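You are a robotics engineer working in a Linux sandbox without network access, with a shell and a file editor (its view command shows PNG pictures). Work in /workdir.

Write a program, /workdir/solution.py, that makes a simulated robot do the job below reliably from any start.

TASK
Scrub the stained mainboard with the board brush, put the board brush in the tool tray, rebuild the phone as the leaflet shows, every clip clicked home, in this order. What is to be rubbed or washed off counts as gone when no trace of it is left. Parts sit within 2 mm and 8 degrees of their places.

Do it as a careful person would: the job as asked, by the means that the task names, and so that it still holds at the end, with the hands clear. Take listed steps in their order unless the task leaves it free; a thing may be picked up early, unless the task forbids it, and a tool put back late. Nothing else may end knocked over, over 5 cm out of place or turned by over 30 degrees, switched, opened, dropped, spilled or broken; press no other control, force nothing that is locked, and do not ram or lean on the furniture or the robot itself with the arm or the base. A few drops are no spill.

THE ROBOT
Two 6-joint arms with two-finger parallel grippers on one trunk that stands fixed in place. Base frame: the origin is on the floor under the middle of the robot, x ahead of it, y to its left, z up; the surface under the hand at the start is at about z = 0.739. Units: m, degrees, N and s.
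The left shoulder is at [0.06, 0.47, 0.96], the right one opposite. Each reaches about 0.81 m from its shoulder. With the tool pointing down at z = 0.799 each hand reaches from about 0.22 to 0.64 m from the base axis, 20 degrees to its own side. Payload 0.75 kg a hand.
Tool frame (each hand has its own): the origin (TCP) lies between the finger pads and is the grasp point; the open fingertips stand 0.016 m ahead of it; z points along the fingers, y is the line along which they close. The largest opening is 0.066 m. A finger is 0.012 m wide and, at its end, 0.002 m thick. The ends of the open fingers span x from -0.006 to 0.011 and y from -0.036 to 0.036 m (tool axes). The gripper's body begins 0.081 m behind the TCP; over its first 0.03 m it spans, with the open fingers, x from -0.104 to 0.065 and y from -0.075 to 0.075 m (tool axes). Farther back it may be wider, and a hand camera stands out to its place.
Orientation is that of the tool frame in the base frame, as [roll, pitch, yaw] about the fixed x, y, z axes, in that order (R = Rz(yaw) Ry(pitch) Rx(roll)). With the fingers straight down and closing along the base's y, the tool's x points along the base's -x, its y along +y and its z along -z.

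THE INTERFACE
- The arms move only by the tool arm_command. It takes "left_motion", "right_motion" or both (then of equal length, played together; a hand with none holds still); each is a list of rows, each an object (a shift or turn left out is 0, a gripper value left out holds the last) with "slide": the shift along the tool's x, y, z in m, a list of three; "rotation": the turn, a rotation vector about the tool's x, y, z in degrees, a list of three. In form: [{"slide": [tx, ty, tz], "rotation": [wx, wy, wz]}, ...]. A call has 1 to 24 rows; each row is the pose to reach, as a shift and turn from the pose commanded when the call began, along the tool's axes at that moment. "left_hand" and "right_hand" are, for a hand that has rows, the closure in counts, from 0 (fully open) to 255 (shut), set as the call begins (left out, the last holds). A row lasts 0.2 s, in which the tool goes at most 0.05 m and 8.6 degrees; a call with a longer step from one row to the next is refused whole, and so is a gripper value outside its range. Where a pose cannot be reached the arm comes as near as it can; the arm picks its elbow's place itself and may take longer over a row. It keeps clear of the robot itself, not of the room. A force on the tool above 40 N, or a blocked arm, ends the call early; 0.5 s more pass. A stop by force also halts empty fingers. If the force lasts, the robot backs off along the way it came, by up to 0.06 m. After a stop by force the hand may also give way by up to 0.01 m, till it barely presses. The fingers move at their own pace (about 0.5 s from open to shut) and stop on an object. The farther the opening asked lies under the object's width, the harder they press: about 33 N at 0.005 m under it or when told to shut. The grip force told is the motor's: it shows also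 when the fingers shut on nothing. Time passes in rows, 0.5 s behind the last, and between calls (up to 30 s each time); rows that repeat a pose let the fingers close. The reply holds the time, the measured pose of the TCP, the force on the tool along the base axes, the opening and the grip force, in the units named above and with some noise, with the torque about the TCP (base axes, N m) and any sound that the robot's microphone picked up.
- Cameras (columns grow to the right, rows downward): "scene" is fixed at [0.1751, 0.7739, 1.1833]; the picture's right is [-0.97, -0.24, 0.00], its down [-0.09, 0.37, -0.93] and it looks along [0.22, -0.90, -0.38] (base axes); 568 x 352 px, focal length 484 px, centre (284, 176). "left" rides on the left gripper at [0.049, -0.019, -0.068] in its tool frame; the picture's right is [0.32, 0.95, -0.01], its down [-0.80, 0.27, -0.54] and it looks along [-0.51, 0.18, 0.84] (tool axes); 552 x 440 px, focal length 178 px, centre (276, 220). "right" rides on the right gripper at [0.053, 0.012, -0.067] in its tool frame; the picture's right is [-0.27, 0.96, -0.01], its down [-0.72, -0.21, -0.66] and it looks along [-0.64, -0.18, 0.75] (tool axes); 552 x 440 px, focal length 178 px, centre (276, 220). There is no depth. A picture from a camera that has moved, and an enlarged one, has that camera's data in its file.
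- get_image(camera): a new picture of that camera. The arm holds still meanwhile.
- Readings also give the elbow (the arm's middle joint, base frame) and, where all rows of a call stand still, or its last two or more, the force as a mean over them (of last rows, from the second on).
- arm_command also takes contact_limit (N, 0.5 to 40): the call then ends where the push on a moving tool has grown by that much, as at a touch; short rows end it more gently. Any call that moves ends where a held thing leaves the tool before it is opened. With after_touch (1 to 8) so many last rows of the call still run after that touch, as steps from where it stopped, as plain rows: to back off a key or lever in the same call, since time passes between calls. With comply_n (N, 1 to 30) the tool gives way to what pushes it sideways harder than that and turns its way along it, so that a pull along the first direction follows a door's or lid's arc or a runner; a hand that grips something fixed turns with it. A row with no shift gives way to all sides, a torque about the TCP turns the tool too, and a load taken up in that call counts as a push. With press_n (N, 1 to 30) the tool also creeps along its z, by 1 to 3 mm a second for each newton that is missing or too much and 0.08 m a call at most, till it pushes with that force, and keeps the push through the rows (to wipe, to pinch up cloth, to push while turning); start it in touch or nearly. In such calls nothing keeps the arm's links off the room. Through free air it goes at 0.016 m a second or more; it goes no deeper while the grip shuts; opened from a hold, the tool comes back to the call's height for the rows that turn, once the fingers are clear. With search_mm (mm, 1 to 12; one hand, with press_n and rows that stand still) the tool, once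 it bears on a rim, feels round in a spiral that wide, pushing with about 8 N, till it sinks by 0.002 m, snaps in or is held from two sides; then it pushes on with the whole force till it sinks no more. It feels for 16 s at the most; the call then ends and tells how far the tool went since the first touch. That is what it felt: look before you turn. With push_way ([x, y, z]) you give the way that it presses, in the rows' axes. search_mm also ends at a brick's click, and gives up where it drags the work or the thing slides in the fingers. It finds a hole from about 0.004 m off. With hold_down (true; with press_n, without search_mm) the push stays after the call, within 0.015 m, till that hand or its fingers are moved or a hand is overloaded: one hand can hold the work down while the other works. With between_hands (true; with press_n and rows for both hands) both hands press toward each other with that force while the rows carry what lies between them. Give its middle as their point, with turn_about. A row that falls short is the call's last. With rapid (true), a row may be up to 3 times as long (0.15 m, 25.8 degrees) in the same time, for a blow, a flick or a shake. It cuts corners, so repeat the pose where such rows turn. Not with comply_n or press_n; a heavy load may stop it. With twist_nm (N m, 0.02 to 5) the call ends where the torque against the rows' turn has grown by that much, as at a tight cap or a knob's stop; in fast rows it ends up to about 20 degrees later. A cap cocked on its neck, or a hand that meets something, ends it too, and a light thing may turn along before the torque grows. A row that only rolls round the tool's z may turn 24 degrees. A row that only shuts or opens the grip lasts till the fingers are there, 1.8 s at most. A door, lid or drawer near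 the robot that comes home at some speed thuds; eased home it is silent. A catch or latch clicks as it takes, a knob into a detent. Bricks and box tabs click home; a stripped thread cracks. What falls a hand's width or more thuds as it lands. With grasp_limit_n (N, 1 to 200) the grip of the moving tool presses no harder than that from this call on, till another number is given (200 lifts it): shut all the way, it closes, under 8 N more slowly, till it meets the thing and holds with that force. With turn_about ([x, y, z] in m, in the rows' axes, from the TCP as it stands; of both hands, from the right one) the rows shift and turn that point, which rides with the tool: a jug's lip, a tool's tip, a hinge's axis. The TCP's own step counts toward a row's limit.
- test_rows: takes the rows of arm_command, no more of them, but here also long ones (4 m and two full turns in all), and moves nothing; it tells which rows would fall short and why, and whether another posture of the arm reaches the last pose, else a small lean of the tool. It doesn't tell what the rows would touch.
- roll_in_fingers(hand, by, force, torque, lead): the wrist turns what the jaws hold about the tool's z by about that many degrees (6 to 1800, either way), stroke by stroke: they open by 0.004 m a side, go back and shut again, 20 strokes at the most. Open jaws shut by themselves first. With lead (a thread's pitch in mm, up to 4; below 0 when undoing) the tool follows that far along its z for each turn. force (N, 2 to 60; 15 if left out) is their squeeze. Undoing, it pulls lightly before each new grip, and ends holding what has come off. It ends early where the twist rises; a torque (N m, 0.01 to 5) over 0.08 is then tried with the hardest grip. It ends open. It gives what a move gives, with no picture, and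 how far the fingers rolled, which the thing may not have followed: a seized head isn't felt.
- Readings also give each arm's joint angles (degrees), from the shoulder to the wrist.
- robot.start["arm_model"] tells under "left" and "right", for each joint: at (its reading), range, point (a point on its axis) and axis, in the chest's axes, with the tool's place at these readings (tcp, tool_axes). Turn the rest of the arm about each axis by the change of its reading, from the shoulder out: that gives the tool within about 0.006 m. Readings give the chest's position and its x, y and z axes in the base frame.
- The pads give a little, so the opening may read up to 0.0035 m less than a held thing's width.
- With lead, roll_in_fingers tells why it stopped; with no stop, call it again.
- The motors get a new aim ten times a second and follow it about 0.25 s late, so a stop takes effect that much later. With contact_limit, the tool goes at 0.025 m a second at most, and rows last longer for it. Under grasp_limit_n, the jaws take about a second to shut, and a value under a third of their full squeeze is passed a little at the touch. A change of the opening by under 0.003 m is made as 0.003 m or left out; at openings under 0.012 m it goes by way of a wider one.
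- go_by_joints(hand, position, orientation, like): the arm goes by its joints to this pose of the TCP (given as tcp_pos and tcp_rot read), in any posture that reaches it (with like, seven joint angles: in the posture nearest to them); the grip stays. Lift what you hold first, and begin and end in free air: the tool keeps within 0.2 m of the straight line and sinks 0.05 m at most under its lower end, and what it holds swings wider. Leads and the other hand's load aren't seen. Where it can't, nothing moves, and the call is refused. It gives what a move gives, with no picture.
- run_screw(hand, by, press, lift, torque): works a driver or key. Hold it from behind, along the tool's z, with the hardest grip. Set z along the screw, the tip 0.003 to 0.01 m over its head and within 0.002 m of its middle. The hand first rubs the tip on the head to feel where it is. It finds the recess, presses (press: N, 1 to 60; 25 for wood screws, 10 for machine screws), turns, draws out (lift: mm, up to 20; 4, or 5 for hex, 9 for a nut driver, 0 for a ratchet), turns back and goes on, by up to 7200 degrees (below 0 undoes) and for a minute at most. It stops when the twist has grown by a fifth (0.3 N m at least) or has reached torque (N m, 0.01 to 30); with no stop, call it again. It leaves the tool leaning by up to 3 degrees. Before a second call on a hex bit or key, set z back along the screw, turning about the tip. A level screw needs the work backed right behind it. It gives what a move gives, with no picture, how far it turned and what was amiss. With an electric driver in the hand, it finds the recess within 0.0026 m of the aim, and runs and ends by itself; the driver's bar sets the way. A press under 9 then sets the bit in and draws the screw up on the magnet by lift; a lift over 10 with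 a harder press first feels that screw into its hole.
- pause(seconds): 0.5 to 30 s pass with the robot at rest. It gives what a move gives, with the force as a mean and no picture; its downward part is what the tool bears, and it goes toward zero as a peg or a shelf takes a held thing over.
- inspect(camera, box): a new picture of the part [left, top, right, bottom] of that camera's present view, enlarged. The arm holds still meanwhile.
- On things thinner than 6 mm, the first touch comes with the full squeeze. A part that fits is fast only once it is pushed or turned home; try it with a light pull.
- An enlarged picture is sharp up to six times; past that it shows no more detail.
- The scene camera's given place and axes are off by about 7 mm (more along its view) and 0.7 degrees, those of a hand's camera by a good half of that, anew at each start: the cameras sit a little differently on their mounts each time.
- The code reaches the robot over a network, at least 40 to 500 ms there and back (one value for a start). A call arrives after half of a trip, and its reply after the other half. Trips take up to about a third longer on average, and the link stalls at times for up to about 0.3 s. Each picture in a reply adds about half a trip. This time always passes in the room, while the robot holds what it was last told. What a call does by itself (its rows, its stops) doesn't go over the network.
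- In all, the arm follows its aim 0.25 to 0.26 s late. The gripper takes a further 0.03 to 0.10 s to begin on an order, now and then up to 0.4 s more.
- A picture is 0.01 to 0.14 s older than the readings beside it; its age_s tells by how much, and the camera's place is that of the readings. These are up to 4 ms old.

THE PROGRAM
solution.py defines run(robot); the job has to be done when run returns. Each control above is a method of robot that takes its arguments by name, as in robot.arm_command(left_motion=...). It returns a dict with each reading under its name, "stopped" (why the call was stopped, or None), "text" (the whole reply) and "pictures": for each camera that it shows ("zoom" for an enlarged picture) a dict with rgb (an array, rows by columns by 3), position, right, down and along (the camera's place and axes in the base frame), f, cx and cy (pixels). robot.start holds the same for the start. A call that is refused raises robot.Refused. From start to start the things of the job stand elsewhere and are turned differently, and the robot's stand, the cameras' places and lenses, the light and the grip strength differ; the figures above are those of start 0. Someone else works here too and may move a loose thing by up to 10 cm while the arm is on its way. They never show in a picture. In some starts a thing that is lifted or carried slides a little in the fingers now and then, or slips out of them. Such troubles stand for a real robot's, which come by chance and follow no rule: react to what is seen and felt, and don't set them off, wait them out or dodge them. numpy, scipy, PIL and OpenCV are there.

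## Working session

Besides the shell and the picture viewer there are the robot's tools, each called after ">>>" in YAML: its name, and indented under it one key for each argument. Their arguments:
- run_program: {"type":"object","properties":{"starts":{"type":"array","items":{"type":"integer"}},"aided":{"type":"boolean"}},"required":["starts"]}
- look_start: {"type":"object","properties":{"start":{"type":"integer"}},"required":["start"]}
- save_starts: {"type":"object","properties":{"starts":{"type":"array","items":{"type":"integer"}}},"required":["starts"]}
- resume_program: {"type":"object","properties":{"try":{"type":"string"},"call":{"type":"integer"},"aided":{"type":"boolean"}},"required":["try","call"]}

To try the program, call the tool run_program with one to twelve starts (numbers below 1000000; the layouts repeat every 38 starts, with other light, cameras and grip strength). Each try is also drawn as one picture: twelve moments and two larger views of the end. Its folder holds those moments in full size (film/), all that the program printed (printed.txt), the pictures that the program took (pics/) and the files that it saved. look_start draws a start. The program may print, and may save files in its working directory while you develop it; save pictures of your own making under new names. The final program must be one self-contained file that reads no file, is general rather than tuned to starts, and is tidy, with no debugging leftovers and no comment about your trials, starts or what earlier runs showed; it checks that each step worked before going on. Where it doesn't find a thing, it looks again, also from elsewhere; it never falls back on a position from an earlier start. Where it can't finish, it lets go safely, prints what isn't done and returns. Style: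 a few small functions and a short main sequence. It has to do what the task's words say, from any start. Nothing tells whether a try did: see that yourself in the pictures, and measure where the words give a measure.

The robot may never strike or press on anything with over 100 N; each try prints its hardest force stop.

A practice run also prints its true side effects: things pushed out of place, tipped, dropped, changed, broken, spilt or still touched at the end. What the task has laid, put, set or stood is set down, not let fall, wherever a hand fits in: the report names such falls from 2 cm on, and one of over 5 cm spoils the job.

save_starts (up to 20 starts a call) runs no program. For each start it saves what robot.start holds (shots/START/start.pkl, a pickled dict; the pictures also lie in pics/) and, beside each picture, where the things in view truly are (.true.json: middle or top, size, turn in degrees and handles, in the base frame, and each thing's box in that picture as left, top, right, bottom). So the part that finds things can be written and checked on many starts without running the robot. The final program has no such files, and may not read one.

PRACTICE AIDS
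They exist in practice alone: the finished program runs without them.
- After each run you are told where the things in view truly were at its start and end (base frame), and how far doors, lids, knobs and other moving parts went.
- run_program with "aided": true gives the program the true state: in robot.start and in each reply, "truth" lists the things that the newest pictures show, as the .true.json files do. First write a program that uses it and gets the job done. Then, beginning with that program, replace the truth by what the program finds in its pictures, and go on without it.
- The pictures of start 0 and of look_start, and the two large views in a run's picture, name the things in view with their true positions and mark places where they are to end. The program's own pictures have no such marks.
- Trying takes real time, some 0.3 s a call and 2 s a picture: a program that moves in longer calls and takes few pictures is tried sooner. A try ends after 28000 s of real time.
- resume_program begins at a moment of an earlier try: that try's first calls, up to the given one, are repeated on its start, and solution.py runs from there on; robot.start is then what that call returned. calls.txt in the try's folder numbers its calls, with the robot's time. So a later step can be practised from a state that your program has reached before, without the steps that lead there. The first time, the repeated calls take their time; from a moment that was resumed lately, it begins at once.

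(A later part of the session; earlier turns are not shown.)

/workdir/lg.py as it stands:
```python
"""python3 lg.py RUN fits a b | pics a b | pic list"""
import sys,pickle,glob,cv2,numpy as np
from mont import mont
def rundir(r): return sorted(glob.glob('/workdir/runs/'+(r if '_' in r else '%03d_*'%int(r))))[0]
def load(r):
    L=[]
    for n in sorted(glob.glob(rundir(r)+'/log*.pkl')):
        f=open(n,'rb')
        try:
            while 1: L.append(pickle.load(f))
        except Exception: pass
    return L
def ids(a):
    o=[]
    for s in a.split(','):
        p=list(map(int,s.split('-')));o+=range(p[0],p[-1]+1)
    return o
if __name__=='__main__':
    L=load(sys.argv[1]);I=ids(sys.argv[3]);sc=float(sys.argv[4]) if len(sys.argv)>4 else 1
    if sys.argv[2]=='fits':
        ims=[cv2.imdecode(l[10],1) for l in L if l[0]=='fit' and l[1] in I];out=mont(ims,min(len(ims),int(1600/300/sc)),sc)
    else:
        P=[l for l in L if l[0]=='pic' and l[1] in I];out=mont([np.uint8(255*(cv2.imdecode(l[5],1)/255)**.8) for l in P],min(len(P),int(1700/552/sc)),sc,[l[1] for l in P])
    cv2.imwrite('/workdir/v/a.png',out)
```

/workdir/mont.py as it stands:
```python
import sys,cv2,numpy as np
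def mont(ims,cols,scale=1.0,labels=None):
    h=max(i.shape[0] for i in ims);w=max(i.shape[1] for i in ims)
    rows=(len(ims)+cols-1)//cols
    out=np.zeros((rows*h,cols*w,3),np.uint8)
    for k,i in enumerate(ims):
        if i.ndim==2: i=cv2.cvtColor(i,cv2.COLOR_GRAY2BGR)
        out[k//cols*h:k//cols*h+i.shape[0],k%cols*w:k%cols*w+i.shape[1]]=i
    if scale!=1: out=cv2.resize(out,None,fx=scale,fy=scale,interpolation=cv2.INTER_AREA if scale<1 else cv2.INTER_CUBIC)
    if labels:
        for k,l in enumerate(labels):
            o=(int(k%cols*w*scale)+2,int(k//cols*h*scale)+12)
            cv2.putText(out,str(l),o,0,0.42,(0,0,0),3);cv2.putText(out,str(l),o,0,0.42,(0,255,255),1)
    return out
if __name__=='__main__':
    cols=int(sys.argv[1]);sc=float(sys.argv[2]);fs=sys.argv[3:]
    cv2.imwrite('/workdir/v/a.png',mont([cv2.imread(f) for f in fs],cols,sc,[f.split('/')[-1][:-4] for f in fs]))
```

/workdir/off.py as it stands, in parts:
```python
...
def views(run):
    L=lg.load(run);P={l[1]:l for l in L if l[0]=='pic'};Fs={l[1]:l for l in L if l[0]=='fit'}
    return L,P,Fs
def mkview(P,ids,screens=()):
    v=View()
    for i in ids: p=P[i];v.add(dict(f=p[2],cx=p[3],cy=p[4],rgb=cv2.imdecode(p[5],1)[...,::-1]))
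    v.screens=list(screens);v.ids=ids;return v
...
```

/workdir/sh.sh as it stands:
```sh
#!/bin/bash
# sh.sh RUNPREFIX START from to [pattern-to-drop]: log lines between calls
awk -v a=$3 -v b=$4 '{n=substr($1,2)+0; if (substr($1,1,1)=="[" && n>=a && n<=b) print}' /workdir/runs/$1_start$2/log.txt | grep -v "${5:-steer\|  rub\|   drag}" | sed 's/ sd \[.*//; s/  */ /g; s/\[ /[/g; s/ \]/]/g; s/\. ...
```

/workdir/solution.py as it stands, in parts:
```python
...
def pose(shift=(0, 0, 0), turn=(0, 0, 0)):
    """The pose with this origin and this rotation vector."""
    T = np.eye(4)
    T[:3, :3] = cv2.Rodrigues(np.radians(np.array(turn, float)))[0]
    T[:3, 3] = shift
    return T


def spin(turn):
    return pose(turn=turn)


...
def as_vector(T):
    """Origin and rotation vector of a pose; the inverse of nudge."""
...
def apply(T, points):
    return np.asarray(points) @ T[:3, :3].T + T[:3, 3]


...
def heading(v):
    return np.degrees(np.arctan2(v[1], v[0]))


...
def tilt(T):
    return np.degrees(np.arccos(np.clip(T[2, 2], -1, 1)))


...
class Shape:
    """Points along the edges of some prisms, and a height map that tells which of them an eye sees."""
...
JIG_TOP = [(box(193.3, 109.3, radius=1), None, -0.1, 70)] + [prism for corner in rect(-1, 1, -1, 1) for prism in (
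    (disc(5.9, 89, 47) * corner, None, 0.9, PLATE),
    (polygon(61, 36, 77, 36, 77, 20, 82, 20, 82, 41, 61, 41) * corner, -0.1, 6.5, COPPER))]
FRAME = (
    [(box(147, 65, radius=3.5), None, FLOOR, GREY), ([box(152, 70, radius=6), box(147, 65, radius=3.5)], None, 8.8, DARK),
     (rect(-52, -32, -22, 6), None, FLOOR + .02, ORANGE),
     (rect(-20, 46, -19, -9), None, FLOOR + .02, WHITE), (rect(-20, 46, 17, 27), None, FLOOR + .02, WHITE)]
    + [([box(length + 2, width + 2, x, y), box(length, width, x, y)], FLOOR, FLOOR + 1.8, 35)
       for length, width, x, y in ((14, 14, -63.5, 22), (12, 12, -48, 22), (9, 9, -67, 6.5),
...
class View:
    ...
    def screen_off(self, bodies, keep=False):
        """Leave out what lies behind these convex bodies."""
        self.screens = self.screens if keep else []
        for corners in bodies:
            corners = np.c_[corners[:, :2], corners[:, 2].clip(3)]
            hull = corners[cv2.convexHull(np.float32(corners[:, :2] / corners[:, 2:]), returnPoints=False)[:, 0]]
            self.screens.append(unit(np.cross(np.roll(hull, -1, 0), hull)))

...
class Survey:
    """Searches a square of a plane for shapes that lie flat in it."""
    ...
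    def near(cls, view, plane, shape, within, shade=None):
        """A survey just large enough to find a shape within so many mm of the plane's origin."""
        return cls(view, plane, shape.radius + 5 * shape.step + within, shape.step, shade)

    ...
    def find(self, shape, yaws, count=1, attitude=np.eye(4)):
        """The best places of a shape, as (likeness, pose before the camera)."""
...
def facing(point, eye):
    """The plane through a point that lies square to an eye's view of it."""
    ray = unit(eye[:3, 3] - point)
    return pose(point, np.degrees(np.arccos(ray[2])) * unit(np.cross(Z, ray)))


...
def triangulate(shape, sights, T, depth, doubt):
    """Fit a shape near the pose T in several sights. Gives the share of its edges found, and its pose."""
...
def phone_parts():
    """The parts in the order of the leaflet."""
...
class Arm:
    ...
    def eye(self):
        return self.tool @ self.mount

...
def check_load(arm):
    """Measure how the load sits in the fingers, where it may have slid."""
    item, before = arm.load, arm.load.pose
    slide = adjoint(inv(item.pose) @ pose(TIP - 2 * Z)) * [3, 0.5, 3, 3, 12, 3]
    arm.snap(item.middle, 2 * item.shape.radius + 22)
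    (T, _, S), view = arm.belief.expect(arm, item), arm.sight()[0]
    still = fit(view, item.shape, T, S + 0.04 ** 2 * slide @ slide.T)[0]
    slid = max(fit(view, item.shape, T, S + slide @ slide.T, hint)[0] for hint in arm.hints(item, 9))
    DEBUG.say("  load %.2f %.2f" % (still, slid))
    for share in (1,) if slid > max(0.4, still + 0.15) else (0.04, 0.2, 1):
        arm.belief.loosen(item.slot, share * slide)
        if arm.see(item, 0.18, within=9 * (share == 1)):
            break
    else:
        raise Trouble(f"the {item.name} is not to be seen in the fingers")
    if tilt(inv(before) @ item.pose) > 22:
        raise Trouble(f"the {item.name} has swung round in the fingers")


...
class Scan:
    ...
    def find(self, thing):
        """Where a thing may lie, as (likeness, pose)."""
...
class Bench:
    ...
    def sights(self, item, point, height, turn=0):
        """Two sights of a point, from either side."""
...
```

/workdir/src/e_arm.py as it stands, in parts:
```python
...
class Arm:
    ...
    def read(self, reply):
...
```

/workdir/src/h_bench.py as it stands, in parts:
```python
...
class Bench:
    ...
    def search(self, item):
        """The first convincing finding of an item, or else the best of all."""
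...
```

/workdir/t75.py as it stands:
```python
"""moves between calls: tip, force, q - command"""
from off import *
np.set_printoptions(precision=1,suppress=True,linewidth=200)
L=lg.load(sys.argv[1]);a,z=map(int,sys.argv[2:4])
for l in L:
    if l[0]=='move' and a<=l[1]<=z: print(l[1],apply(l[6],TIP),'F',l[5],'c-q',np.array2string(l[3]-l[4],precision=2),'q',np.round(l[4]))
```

```bash
cd /workdir && W=170 ./sh.sh 046 279 1060 1165 "  load\|fit \|   drag\|CHANGES" | sed 's/ like / /; s/INSPECT/I/; s/ score//' | head -20; timeout 100 python3 t75.py 046_start279 1094 1103 | cut -c1-130; W=170 ./sh.sh 046 269 620 650 "  load\|fit \|   drag\|CHANGES" | head
```

```text
[1066] plan wide left STOP [-43 20 0.] [-47 20 0.] 10.75 cost 6.5
[1082] steer 1 from [1.69 -0.43 0.45 -0.24 -0.39 0.13] to [0.06 -0.61 -0.11 -0.24 0.12 0.1] q [39 61 47 4 54 -1.]
[1084] FEEL wide 1.63 lean 20 left [-11 8.2 10.8]
[1098] steer 10 from [1.88 -1.18 0.98 -0.62 -0.92 0.22] to [-0.69 -0.13 0.17 -0.12 0.15 -0.14] q [39 61 48 4 54 -1.]
[1098] before [-0.55 0.1 0.39 -0.16 -0.14 -0.09] low 1.11 [1.9 -1 0.1]
[1099] SHUT wide 10.0 of 10.8
[1101] TEXT ['stopped in row 3 (left hand): the force on the tool passed its limit at 40 N (the readings are from after the stop); the commanded pose is now the measured 
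[1101] TROUBLE stopped in row 3 (left hand): the force on the tool passed its limit at 40 N (the readings are from after the stop); the commanded pose is now the measured
[1110] I 148 wide h54 1.64 2 [555.3 42.1 4.3] off 8 tilt 2 yaw 153 true [551 48.] 0 63.0
[1117] plan wide left direct [-27 45 0.] [-61 45 -0.] 10.75 cost 6.4
[1133] steer 1 from [0.92 -0.33 -0.86 -0.04 -0.37 0.02] to [0.7 0.62 -0.77 0.11 -0.37 0.23] q [43 52 76 -49 18 66.]
[1135] FEEL wide -0.27 lean 44 left [-4.6 4.1 8.3]
[1159] steer 20 from [1.85 4.8 1.13 0.4 -0.59 0.43] to [0.5 2.27 -0.95 -2.01 -0.03 -1.79] q [44 53 75 -58 21 76.]
[1159] before [0.21 -2.85 -1.41 -2.65 -0.47 0.12] low 1.90 [2 -2.6 -1.9]
[1160] SHUT wide 15.9 of 10.8
[1163] TROUBLE the wide left the tool
1094 [552.4  46.5 752.4] F [ 16.1 -12.8  -5.5] c-q [-0.01 -2.21 -0.65  0.14  0.26 -0.15] q [39. 61. 48.  4. 54. -1.]
1095 [552.   47.6 750.9] F [-2.   0.7  3.1] c-q [ 0.02 -0.49 -0.5  -0.03  0.14 -0.11] q [39. 61. 48.  4. 54. -1.]
1096 [551.5  48.  749.9] F [-4.2  3.8  2.6] c-q [-0.   -0.54 -0.52  0.24  0.   -0.22] q [39. 61. 48.  4. 54. -1.]
1097 [549.9  48.6 749.1] F [ 0.8  0.4 -0.6] c-q [-0.01 -1.47 -0.53  0.13 -0.5  -0.21] q [39. 61. 48.  4. 54. -1.]
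1098 [552.   47.1 749.9] F [ 1.9 -1.   0.1] c-q [ 0.01 -1.27 -0.5  -0.05  0.03 -0.14] q [39. 61. 48.  4. 54. -1.]
1099 [551.9  47.2 749.9] F [ 7.5 -5.6 -0.4] c-q [ 0.01 -1.24 -0.57 -0.05  0.05 -0.14] q [39. 61. 48.  4. 54. -1.]
1101 [552.   48.1 752. ] F [ 3.8 -2.7  0.5] c-q [0. 0. 0. 0. 0. 0.] q [39. 61. 48.  4. 53. -1.]
1102 [552.3  47.  753.8] F [-0.5  1.1 -4.7] c-q [-0.   -1.53 -0.02 -0.19 -0.37 -0.05] q [39. 61. 48.  4. 54. -1.]
1103 [556.3  43.9 815.1] F [ 0.1  1.3 -5.7] c-q [ 0.01 -1.76  0.32  0.01 -0.62 -0.23] q [39. 56. 45.  4. 60. -0.]
[624] steer 7 from [-0.34 -0.3 -0.58 -0.16 -0.56 0.41] to [0.12 -0.78 0.89 -0.26 -1.1 0.32] q [43 59 52 -8 31 8.]
[626] touch right [-0.27 1.19 1.46] height 1.53
[631] TEXT ['stopped in row 2 (right hand): the force on the tool passed its limit at 40 N (the readings are from after the stop); the commanded pose is now the measured 
[631] TROUBLE stopped in row 2 (right hand): the force on the tool passed its limit at 40 N (the readings are from after the stop); the commanded pose is now the measured
[646] MISFIT 81 selfie q 0.54 c 0.00 [0 0.2 1.4 0.8 0 1.8] [-66.9 6.6 4 3.] tilt 0
```

```bash
cd /workdir && cat > t79.py <<'E'
"""drops: where they land in the phone's axes"""
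import sys,glob,re,numpy as np
n=0
for run in sorted(glob.glob('runs/'+sys.argv[1]+'*')):
    if '046_start19' in run: continue
    t=open(run+'/log.txt').read().split('\n');n+=1
    ph=[l for l in t if '] cal ' in l]
    if not ph: continue
    p=np.array(re.findall(r'\[([^\[\]]*)\]',ph[-1])[-1].split(),float);c,s=np.cos(np.radians(p[5])),np.sin(np.radians(p[5]))
    for i,l in enumerate(t):
        if 'TROUBLE stopped' in l and 'held thing left' in l:
            sh=[x for x in t[:i] if '] SHUT' in x][-1];name=re.search(r'SHUT (.*?) [\d.]+ of',sh)[1]
            tm=lambda x:int(re.match(r'\[\d+ (\d+)s',x)[1]);prev=[x for x in t[:i] if re.match(r'\[\d+ \d+s\]\s+(load|rose|hover|steer|rub|stains|fit \d+ . phone)',x)][-1].split(']')[1].split()
            nx=[x for x in t[i:] if 'INSPECT' in x or 'MISFIT' in x or 'CHECKPOINT' in x];m=re.search(r'true \[(.*?)\] (\d+)',nx[0]) if nx else None
            ck=[x for x in t[i:] if 'CHECKPOINT' in x or 'FAILED' in x]
            w=''
            if m: d=np.array(m[1].split(),float)-p[:2];w='%4.0f %4.0f t%s'%(c*d[0]+s*d[1],-s*d[0]+c*d[1],m[2])
            print(run[5:8],run[14:],name[:10].ljust(10),'%3ds'%(tm(l)-tm(sh)),(prev[0] if prev[0]!='fit' else 'phone').ljust(6),w or 'seat','->',('%ds'%(tm(ck[0])-tm(l))+' FAILED'*('FAILED' in ck[0])) if ck else 'never')
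print(n)
E
python3 t79.py "04[2346]"
```

```text
043 154 link ribbo   2s steer    86 -217 t0 -> 137s
043 154 board shie   2s steer  -312   59 t0 -> 204s
043 154 board shie   5s rose   -263    2 t0 -> 150s
043 154 camera bez   2s steer   232 -241 t0 -> 137s
043 158 earpiece     8s load    -78  106 t0 -> 171s
043 158 fingerprin   2s steer  -164  -35 t0 -> 185s
043 159 main camer   3s steer   -72  143 t0 -> 176s
043 160 board shie   2s steer   -13 -141 t0 -> 149s
043 164 fingerprin   2s steer  -198   -4 t0 -> 295s
043 164 fingerprin   2s steer  -198  -11 t0 -> 247s
043 164 fingerprin   2s steer  -198  -13 t0 -> 200s
043 167 loudspeake   6s load     26 -201 t0 -> 113s
043 167 charging b  19s load     45  -91 t0 -> 189s
043 167 board shie   6s load     67 -183 t0 -> 247s
043 167 board shie   9s load    -18  -79 t0 -> 199s
043 168 flat batte  24s load   seat -> 44s
043 168 board shie  14s load    -17  -77 t0 -> 722s FAILED
043 168 board shie   3s steer   -18  -80 t0 -> 666s FAILED
043 168 board shie  16s load   seat -> 597s FAILED
043 168 board shie   6s load   seat -> 0s FAILED
043 168 fingerprin   3s steer  -161  -44 t0 -> 994s FAILED
043 168 fingerprin   7s load   -150  -70 t0 -> 930s FAILED
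043 168 fingerprin   3s steer   -32   16 t0 -> 72s FAILED
043 171 coin motor   2s steer  -145  119 t180 -> 992s
043 178 fingerprin   2s steer  -188  -37 t0 -> 466s
043 178 fingerprin   2s steer  -196  -37 t63 -> 418s
043 178 back cover   9s load    149  -23 t6 -> 131s
043 180 charging b   3s steer     6 -204 t0 -> 135s
043 181 board shie  22s load   seat -> 113s
043 181 fingerprin   2s steer   -89 -168 t57 -> 527s
044 198 selfie cam  17s load   seat -> 399s
044 198 flat batte   3s steer   212   -1 t0 -> 127s
044 219 earpiece     4s steer    81 -238 t0 -> 146s
044 219 board shie  28s load   seat -> 281s
044 219 fingerprin   4s steer    14 -248 t0 -> 163s
046 269 board shie  10s load    -21  -20 t2 -> 301s
046 270 selfie cam   7s load   -115   42 t0 -> 185s
046 270 board shie  13s load    -42   89 t20 -> never
046 276 stained ma   8s load   -250   22 t15 -> 250s
046 278 board shie  41s load   seat -> 93s
046 281 selfie cam   6s load   -261  -85 t180 -> 427s
046 281 board shie   7s load     10 -174 t0 -> 153s
046 281 back cover   9s load     68  117 t6 -> 201s
046 283 charging b  11s load      5 -101 t0 -> 135s
38
```

```bash
cd /workdir && cp -r src src_ctx17 && sed -n '/^class View/,/^class Edges/p' src/c_vision.py | head -44; grep -n "^JIG\|^TRAY\|^POST\|^FLOOR" src/b_shapes.py | cut -c1-220; grep -a "INSPECT.*shield" runs/046_start270/log.txt | awk '{print}' | grep -a "\[ *6[0-6][0-9]\.[0-9]* *[-0-9. ]*\] off" | grep -av "\-[1-3][0-9][0-9]\.[0-9]* .*off" | sed 's/  */ /g' | cut -c1-130 | head -20;  W=150 ./sh.sh 046 270 4270 4310 "xx" | tail -9; W=190 ./sh.sh 046 270 4690 4704 "xx" | tail -4
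```

```text
class View:
    """Pictures that one camera took without moving. Points are in the camera's axes."""

    def __init__(self):
        self.pictures, self.screens = [], []

    def add(self, picture):
        image = cv2.GaussianBlur(np.float32(picture["rgb"]), (0, 0), 0.7) + 12
        self.pictures.append((picture["f"], np.array([picture["cx"], picture["cy"]]) - 0.5, image))
        self.pictures.sort(key=lambda p: -p[0])

    def screen_off(self, bodies, keep=False):
        """Leave out what lies behind these convex bodies."""
        self.screens = self.screens if keep else []
        for corners in bodies:
            corners = np.c_[corners[:, :2], corners[:, 2].clip(3)]
            hull = corners[cv2.convexHull(np.float32(corners[:, :2] / corners[:, 2:]), returnPoints=False)[:, 0]]
            self.screens.append(unit(np.cross(np.roll(hull, -1, 0), hull)))

    def flattened(self, plane, half, cell):
        """A view with just a square of a plane in it, as an eye far over it would see that; and this eye's pose."""
        image, shown = top_view(self, plane, half, cell)
        view, far = View(), 1e4
        view.pictures = [(far / cell, np.full(2, (len(image) - 1) / 2), np.where(shown[..., None], image, np.nan)[::-1].copy())]
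        return view, plane @ pose(far * Z, 180 * X)

    def clear(self, points, margin=0.5):
        free = points[:, 2] > 10
        for normals in self.screens:
            free &= (points @ normals.T).max(1) > margin
        return free

    def sample(self, points):
        """The colours at rows of points, each row from the sharpest picture that holds it, and its focal length."""
        rays = points[..., :2] / np.maximum(points[..., 2:], 1)
        colours, focal = np.full(points.shape, 12, np.float32), np.zeros(len(points))
        for f, centre, image in self.pictures:
            pixels = np.float32(rays * f + centre)
            inside = (focal == 0) & ((pixels > 1) & (pixels < np.array(image.shape[1::-1]) - 2)).all((1, 2))
            if inside.any():
                colours[inside], focal[inside] = cv2.remap(image, pixels[inside], None, cv2.INTER_LINEAR), f
        return colours, focal


165:FLOOR = 3.4         # the inside of the frame, over the top of the jig
166:JIG, POST, TRAY = 20.0, 13.0, 4.0   # heights over the table
168:JIG_TOP = [(box(193.3, 109.3, radius=1), None, -0.1, 70)] + [prism for corner in rect(-1, 1, -1, 1) for prism in (
[2606 3457s] INSPECT 360 board shield h78 score 0.76 like 2 [619.7 3.2 15.3] off 15 tilt 166 yaw 160 true [640. 14.] 20 -113.0
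[3019 3983s] INSPECT 391 board shield h78 score 0.76 like 2 [619.1 3.7 16.2] off 16 tilt 166 yaw 158 true [640. 14.] 20 -113.0
[3143 4161s] INSPECT 405 board shield h78 score 0.77 like 2 [618.9 4.7 16.7] off 16 tilt 166 yaw 158 true [640. 14.] 20 -113.0
[3573 4709s] INSPECT 437 board shield h78 score 0.76 like 2 [618.9 4.3 16.5] off 16 tilt 165 yaw 158 true [640. 14.] 20 -113.0
[3709 4904s] INSPECT 453 board shield h78 score 0.77 like 2 [620.2 2.9 14.9] off 15 tilt 166 yaw 160 true [640. 14.] 20 -113.0
[3854 5114s] INSPECT 471 board shield h78 score 0.76 like 2 [618.9 4.5 16.7] off 16 tilt 166 yaw 158 true [640. 14.] 20 -113.0
[4330 5709s] INSPECT 509 board shield h78 score 0.68 like 2 [629.4 27.2 18.3] off 20 tilt 174 yaw 155 true [640. 14.] 20 -113.0
[4386 5789s] INSPECT 516 board shield h280 score 0.82 like 2 [641.1 368.6 9. ] off 26 tilt 179 yaw 1 true [640. 14.] 20 -113.0
[4392 5799s] INSPECT 517 board shield h78 score 0.87 like 2 [641.8 368.8 5.1] off 1 tilt 179 yaw 1 true [640. 14.] 20 -113.0
[4722 6205s] INSPECT 539 board shield h78 score 0.67 like 2 [629.9 26.8 18.3] off 20 tilt 174 yaw 155 true [640. 14.] 20 -113.0
[4784 6296s] INSPECT 547 board shield h280 score 0.82 like 2 [641.3 368.9 8.8] off 27 tilt 179 yaw 1 true [640. 14.] 20 -113.0
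[4791 6307s] INSPECT 548 board shield h78 score 0.96 like 2 [622.7 382.9 9.3] off 23 tilt 177 yaw 91 true [640. 14.] 20 -113.0
[4271] fit 505 l board shield q 0.38 s 2.6 [-4.49 -0.04 -4.46 -0.81 0.01 -0.37]
[4275] fit 506 l board shield q 0.35 s 1.7 [0.32 -1.5 -4.66 0.3 0.07 -0.16]
[4283] steer 8 from [-1.53 -0.31 -2.69 -0.27 0.42 0.15] to [-0.73 0.09 -2.63 0.34 -0.3 -0.62] q [10 56 65 4 93 8.]
[4285] FEEL board shield 6.95 lean -36 left [-8 1.9 14.2]
[4289] fit 507 l board shield q 0.35 s 1.3 [0.65 -1.68 -3.39 0.23 0.06 -0.03]
[4309] steer 20 from [-1.47 -0.33 -7 0.79 -0.98 -0.18] to [-4.49 -0.6 -7.31 0.44 -0.24 -1.42] q [10 56 64 4 94 9.]
[4309] TROUBLE the fingers do not get round the board shield
[4702] INSPECT 537 board shield h78 score 0.87 like 2 [335.6 -313.7 4.4] off 1 tilt 170 yaw -177 true [640 14.] 20 -113.0
[4703] TEXT ['the right upper arm leant on something, up to 15 N', 'stopped in row 14 (right hand): the arm was blocked (upper arm on something outside); the commanded pose is now the measur
[4703] TROUBLE stopped in row 14 (right hand): the arm was blocked (upper arm on something outside); the commanded pose is now the measured one
[4704] TEXT ['the right upper arm leant on something, up to 7 N']
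```

```bash
cd /workdir && timeout 100 python3 t75.py 046_start270 4697 4708 | cut -c1-130; grep -al "leant on" runs/04[2-6]*/log.txt; grep -ah "leant on" runs/04[2-6]*/log.txt | cut -c1-100 | head; cat > t80.py <<'E'
from off import *
np.set_printoptions(precision=1,suppress=True,linewidth=200)
for run in sorted(glob.glob('runs/046*'))[2:]:
    M=[l for l in lg.load(run[5:]) if l[0]=='move']
    print(run[-3:],*[(s,np.round([min(l[4][0] for l in M if l[2]==s),max(l[4][0] for l in M if l[2]==s),min(l[4][1] for l in M if l[2]==s)])) for s in ('left','right')])
E
timeout 200 python3 -u t80.py
```

```text
4697 [ 327.4 -270.4  817.7] F [1.7 0.7 2.9] c-q [ 0.18 -0.31 -0.04 -0.04 -0.03  0.16] q [ 38.  13. 121.  -3.  45.   9.]
4700 [ 379.7 -360.1  818. ] F [-8.7 -2.9  0.7] c-q [-0.14 -0.18 -1.24  0.03  0.61 -0.01] q [ 20.  13. 121.  -3.  44.  -9.]
4703 [ 190.6 -317.3 1011.9] F [2.4 1.8 3. ] c-q [0. 0. 0. 0. 0. 0.] q [ 51. -29. 124.  -3.  83.  -9.]
4704 [ 190.8 -317.1 1011.8] F [-1.6 -2.2 -4.5] c-q [ 0.   -0.21 -0.62  0.18 -0.12  0.01] q [ 51. -29. 124.  -3.  83.  -9.]
4705 [ 191.7 -315.6 1021.9] F [ 2.9  1.  -5.6] c-q [-0.03 -0.58 -1.02  0.16  0.21 -0.06] q [ 51. -29. 122.  -3.  85.  -9.]
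4707 [ 191.4 -315.6 1028.6] F [-1.2 -1.8 -0.6] c-q [ 0.06 -0.18 -0.49  0.13 -0.16  0.04] q [ 51. -29. 121.  -2.  86.  -9.]
runs/046_start190/log.txt
runs/046_start270/log.txt
[112 159s]   TEXT ['the left wrist leant on something, up to 5 N']
[113 161s]   TEXT ['the left wrist leant on something, up to 7 N']
[114 162s]   TEXT ['the left wrist leant on something, up to 6 N']
[119 168s]   TEXT ["left hand out of reach, approached as far as the arm can: row 6 (row 6: the arm 
[172 241s]   TEXT ["right hand out of reach, approached as far as the arm can: row 1 (row 1: the arm
[302 424s]   TEXT ["left hand out of reach, approached as far as the arm can: row 3 (row 3: the arm 
[304 426s]   TEXT ["left hand out of reach, approached as far as the arm can: row 1 (row 1: the arm 
[306 428s]   TEXT ["left hand out of reach, approached as far as the arm can: row 1 (row 1: the arm 
[308 430s]   TEXT ["left hand out of reach, approached as far as the arm can: row 1 (row 1: the arm 
[310 432s]   TEXT ["left hand out of reach, approached as far as the arm can: row 1 (row 1: the arm 
267 ('left', array([-19.,  75., -40.])) ('right', array([ -1.,  72., -19.]))
269 ('left', array([-45.,  76., -39.])) ('right', array([ -1.,  70., -27.]))
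270 ('left', array([-22.,  79., -43.])) ('right', array([ -2.,  79., -34.]))
276 ('left', array([ -5.,  73., -18.])) ('right', array([  1.,  72., -18.]))
278 ('left', array([  1.,  64., -20.])) ('right', array([ -3.,  72., -19.]))
279 ('left', array([ 10.,  71., -14.])) ('right', array([ -5.,  74., -23.]))
281 ('left', array([-32.,  73., -38.])) ('right', array([ -6.,  71., -27.]))
283 ('left', array([ -2.,  70., -26.])) ('right', array([  4.,  77., -17.]))
287 ('left', array([  4.,  71., -17.])) ('right', array([  0.,  74., -24.]))
295 ('left', array([  0.,  71., -37.])) ('right', array([-19.,  71., -43.]))
```

View /workdir/runs/046_start270/film.png

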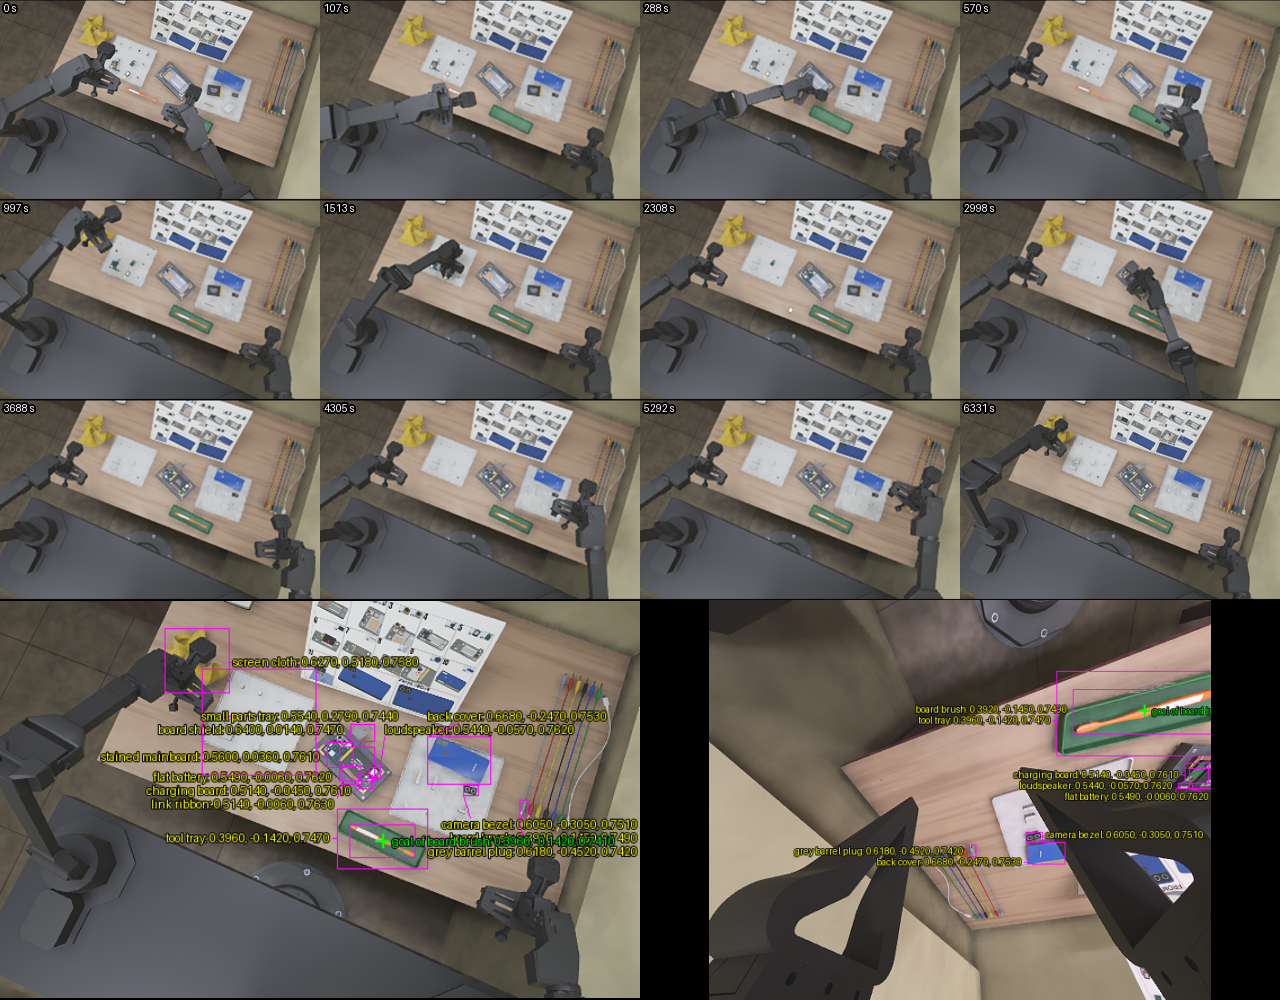

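```bash
cd /workdir && cat > t81.py <<'E'
from off import *
import solution as S,time
from mont import mont
np.set_printoptions(precision=1,suppress=True,linewidth=200)
run='046_start270';L,P,Fs=views(run);b=ck(run,12);it=[p for p in phone_parts() if 'shield' in p.name][0];it.loose=True;ims=[]
for n in (360,509):
  l=Fs[n];sights=[(mkview(P,i,s),e) for i,s,e in zip(l[3],l[4],l[5])];point=l[6];print(point)
  for hide in (0,1):
    if hide:
        for v,e in sights: v.screen_off([apply(inv(e)@l[16],Shape(JIG_TOP+FRAME).hull)],True)
    for k,(v,e) in enumerate(sights):
        sv=Survey.near(v,inv(e)@facing(point,e),it.shape,20)
        for att in [np.eye(4)]+[spin(a) for a in (20*X,-20*X,20*Y,-20*Y)]:
            pl=pose(point)@att;t=time.time()
            lk,T=Survey.near(v,inv(e)@pl,it.shape,20).find(it.shape,np.arange(0,360,4),1)[0];T=e@T
            q,T=triangulate(it.shape,sights[k:]+sights[:k],T,8,np.r_[.7,.7,.7,10,10,6])
            if lk+q>.85: print(n,hide,k,as_vector(att)[3:],'%.2f %.2f'%(lk,q),T[:3,3],round(tilt(T)),round(heading(T[:,0])),'%.1fs'%(time.time()-t))
E
timeout 200 python3 -u t81.py
```

```text
[634.2   7.4 741. ]
360 0 0 [ 0. 20.  0.] 0.50 0.57 [633.7  11.9 746.6] 20 -113 0.3s
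360 0 1 [ 0. 20.  0.] 0.38 0.60 [633.6  12.  746.6] 20 -113 0.3s
360 1 0 [0. 0. 0.] 0.34 0.58 [633.   12.2 747.1] 19 -113 0.3s
360 1 0 [ 0. 20.  0.] 0.51 0.58 [633.4  12.1 746.8] 19 -113 0.3s
360 1 1 [ 0. 20.  0.] 0.43 0.58 [633.5  12.1 746.7] 19 -113 0.3s
[634.2   7.4 741. ]
509 0 0 [ 0. 20.  0.] 0.49 0.59 [633.4  12.  746.9] 20 -113 0.3s
509 0 1 [ 0. 20.  0.] 0.40 0.59 [633.4  12.2 746.8] 19 -113 0.3s
509 1 0 [0. 0. 0.] 0.34 0.58 [633.   12.2 747.3] 20 -113 0.3s
509 1 0 [ 0. 20.  0.] 0.51 0.58 [633.4  12.1 746.9] 19 -113 0.3s
509 1 1 [ 0. 20.  0.] 0.45 0.58 [633.5  12.1 746.7] 20 -113 0.3s
```

```bash
cd /workdir && grep -n -A14 "^BRUSH_SIDES" src/b_shapes.py | cut -c1-170; grep -n -B1 -A8 '"board brush"' src/b_shapes.py | cut -c1-170 | head -24; grep -n "BRISTLES\|BOARD_MIDDLE =" src/*.py | cut -c1-170
```

```text
228:BRUSH_SIDES = {     # by how far it has rolled
229-    0: [(part, None, top, ORANGE) for part, top in zip(BRUSH_PLAN, (13.5, 10.6, 7.6))]
230-    + [(rect(-70.5, -11, -4.2, 4.2, 1), None, 13, WHITE)],
231-    180: [(part, None, 6, ORANGE) for part in BRUSH_PLAN] + [(rect(64, 88, -4.5, 4.5, 3), None, 14, PLATE)],
232-    **{90 * side: [(BRUSH_PROFILE * [1, -side], None, 7.5, ORANGE), (rect(64, 88, -9, 2) * [1, -side], None, 10, PLATE)]
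233-       for side in (-1, 1)}}
234-PRISMS["board brush"] = BRUSH_SIDES[0]
235-BRISTLES = pose([81, 0, 0.3], -3 * Y)     # where they bear, in the brush's axes
236-BOARD_MIDDLE = np.array([-11, -9.5, 3.1])
233-       for side in (-1, 1)}}
234:PRISMS["board brush"] = BRUSH_SIDES[0]
235-BRISTLES = pose([81, 0, 0.3], -3 * Y)     # where they bear, in the brush's axes
236-BOARD_MIDDLE = np.array([-11, -9.5, 3.1])
src/b_shapes.py:235:BRISTLES = pose([81, 0, 0.3], -3 * Y)     # where they bear, in the brush's axes
src/b_shapes.py:236:BOARD_MIDDLE = np.array([-11, -9.5, 3.1])
src/g_hand.py:203:    held = inv(arm.load.pose @ BRISTLES)
src/g_hand.py:215:        DEBUG.say("  rub", apply(inv(spot) @ arm.load.place, BRISTLES[:3, 3]), arm.force, arm.opening)
src/i_job.py:120:    carry = take(bench, brush, [pose(middle, yaw * Z) @ inv(BRISTLES)])
```

```bash
cd /workdir && sed -n '221,227p' src/b_shapes.py | cut -c1-190; cat x10.py | cut -c1-220; grep -a "INSPECT" runs/046_start195/log.txt | grep -a "roll 90\|roll -90" | head -4 | sed 's/  */ /g' | cut -c1-150; grep -a "held q" runs/046_start195/log.txt | sed 's/  */ /g' | cut -c1-110 | sed -n '2,8p'
```

```text
BRUSH_PLAN = [np.r_[side, side[::-1] * [1, -1]] for side in (
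    polygon(89.4, 1.5, 88, 3.3, 85, 4.8, 78, 5.8, 70, 5.8, 63, 5, 59, 3.1, 50, 3, 35, 3.4),
    polygon(35, 3.4, 20, 4.5, 12, 5.8, 4, 6.6, -12, 5.8, -30, 6.7),
    polygon(-30, 6.7, -47, 7.3, -60, 7.1, -75, 6.4, -85, 5, -89.3, 2.2))]
BRUSH_PROFILE = polygon(-89.4, 6.5, -85, 7.9, -70, 9.8, -50, 11.4, -11, 13.4, 2, 15.2, 45, 15.9, 80, 15.3, 89.4, 14,
                        89.4, 12, 85, 11, 45, 11.2, 30, 10.2, 15, 8, 3, 5.3, -12, 4.7, -50, .9, -70, -.2, -85, 0,
                        -89.4, 2) - [0, 9]

import traceback,glob
def resumed(robot):
    """the checkpoint whose arms stand like the robot's now"""
    for f in sorted(glob.glob('/workdir/runs/%s/ck*.pkl'%RES)):
        if f.endswith('ck%d.pkl'%CALL): return DEBUG.restore(robot,f)
def refresh(b):
    b.belief.lasting=[0,*b.arms[0].slot,*b.arms[1].slot]
    new=phone_parts()
    for p,n in zip(b.parts,new):
        for k,v in n.__dict__.items():
            if k not in ('pose','hand','slot','clutter','misses'): setattr(p,k,v)
def main(robot):
    if robot.start['time_s']>1: b,k0=resumed(robot);refresh(b)
    else: b,k0=Bench(robot),0;b.get_bearings()
    steps=[(scrub,b.parts[5]),(stow,b.brush)]+[(install,p) for p in b.parts]
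    for k,(f,p) in list(enumerate(steps))[k0:]:
        DEBUG.checkpoint((b,k),'%d %s cpu %d'%(k,p.name,time.process_time()))
        if k>LAST: return
        try: persist(b,f,p)
        except (Lost,*MISHAPS) as e: say("FAILED",p.name,e);recover(b)
    b.use(None);DEBUG.checkpoint((b,99),'end')
    for p in b.parts: say('END',p.name,*DEBUG.rel(p.name),'want',p.seats[0][:3,3])
def run(robot):
    try: main(DEBUG.wrap(robot))
    except Exception: say(traceback.format_exc()[-900:])
[125 199s] INSPECT 24 board brush roll 90 h134 score 1.28 like 2 [380. 84.4 1.4] off 11 tilt 9 yaw -54 true [377. 88.] 90 -54.0
[570 911s] INSPECT 80 board brush roll -90 h134 score 1.39 like 2 [389.9 50.6 2.8] off 2 tilt 4 yaw -114 true [385. 51.] 90 -114.0
[585 944s] INSPECT 81 board brush roll -90 h134 score 1.35 like 2 [389. 51. 2.8] off 1 tilt 4 yaw -115 true [384. 51.] 90 -115.0
[1074 1729s] INSPECT 144 board brush roll 90 h134 score 1.35 like 2 [388.8 -14.4 2.6] off 10 tilt 6 yaw 116 true [387. -17.] 90 116.0
[19 28s] fit 3 pic 10 r fingers held q 0.88 s 1.9 [ 0.23 0.09 -0.37 -0.04 -0.02 0.04] sd [0.14 0.07 0.22 0.23 
[21 30s] fit 4 pic 11 r fingers held q 0.42 s 2.5 [-0.12 -0.08 0.03 -0.13 0.06 -0.1 ] sd [0.1 0.06 0.14 0.16 0
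[48 74s] fit 10 pic 23 l fingers held q 0.91 s 1.6 [ 4.35 -0.38 -5.65 -0.18 -0.28 0.09] sd [4.03 2.79 4.62 0.3
[51 77s] fit 11 pic 25 l fingers held q 0.92 s 2.0 [ 0.13 -0.08 -0.34 -0.01 0.02 -0.11] sd [0.15 0.1 0.23 0.24
[53 80s] fit 12 pic 26 l fingers held q 0.84 s 1.2 [-0.07 0.02 0.05 0.04 0.01 0.02] sd [0.08 0.09 0.13 0.2 0.1
[107 169s] fit 23 pic 50 l board brush held q 0.62 s 0.5 [ 0.13 0.45 -0.61 3.04 -0.46 -0.23] sd [ 2.51 1.39 2.
[151 242s] fit 29 pic 66 l board brush held q 0.73 s 4.0 [-2.77 1.07 3.86 6.78 6.3 3.94] sd [ 2.5 1.39 2.29 12
```

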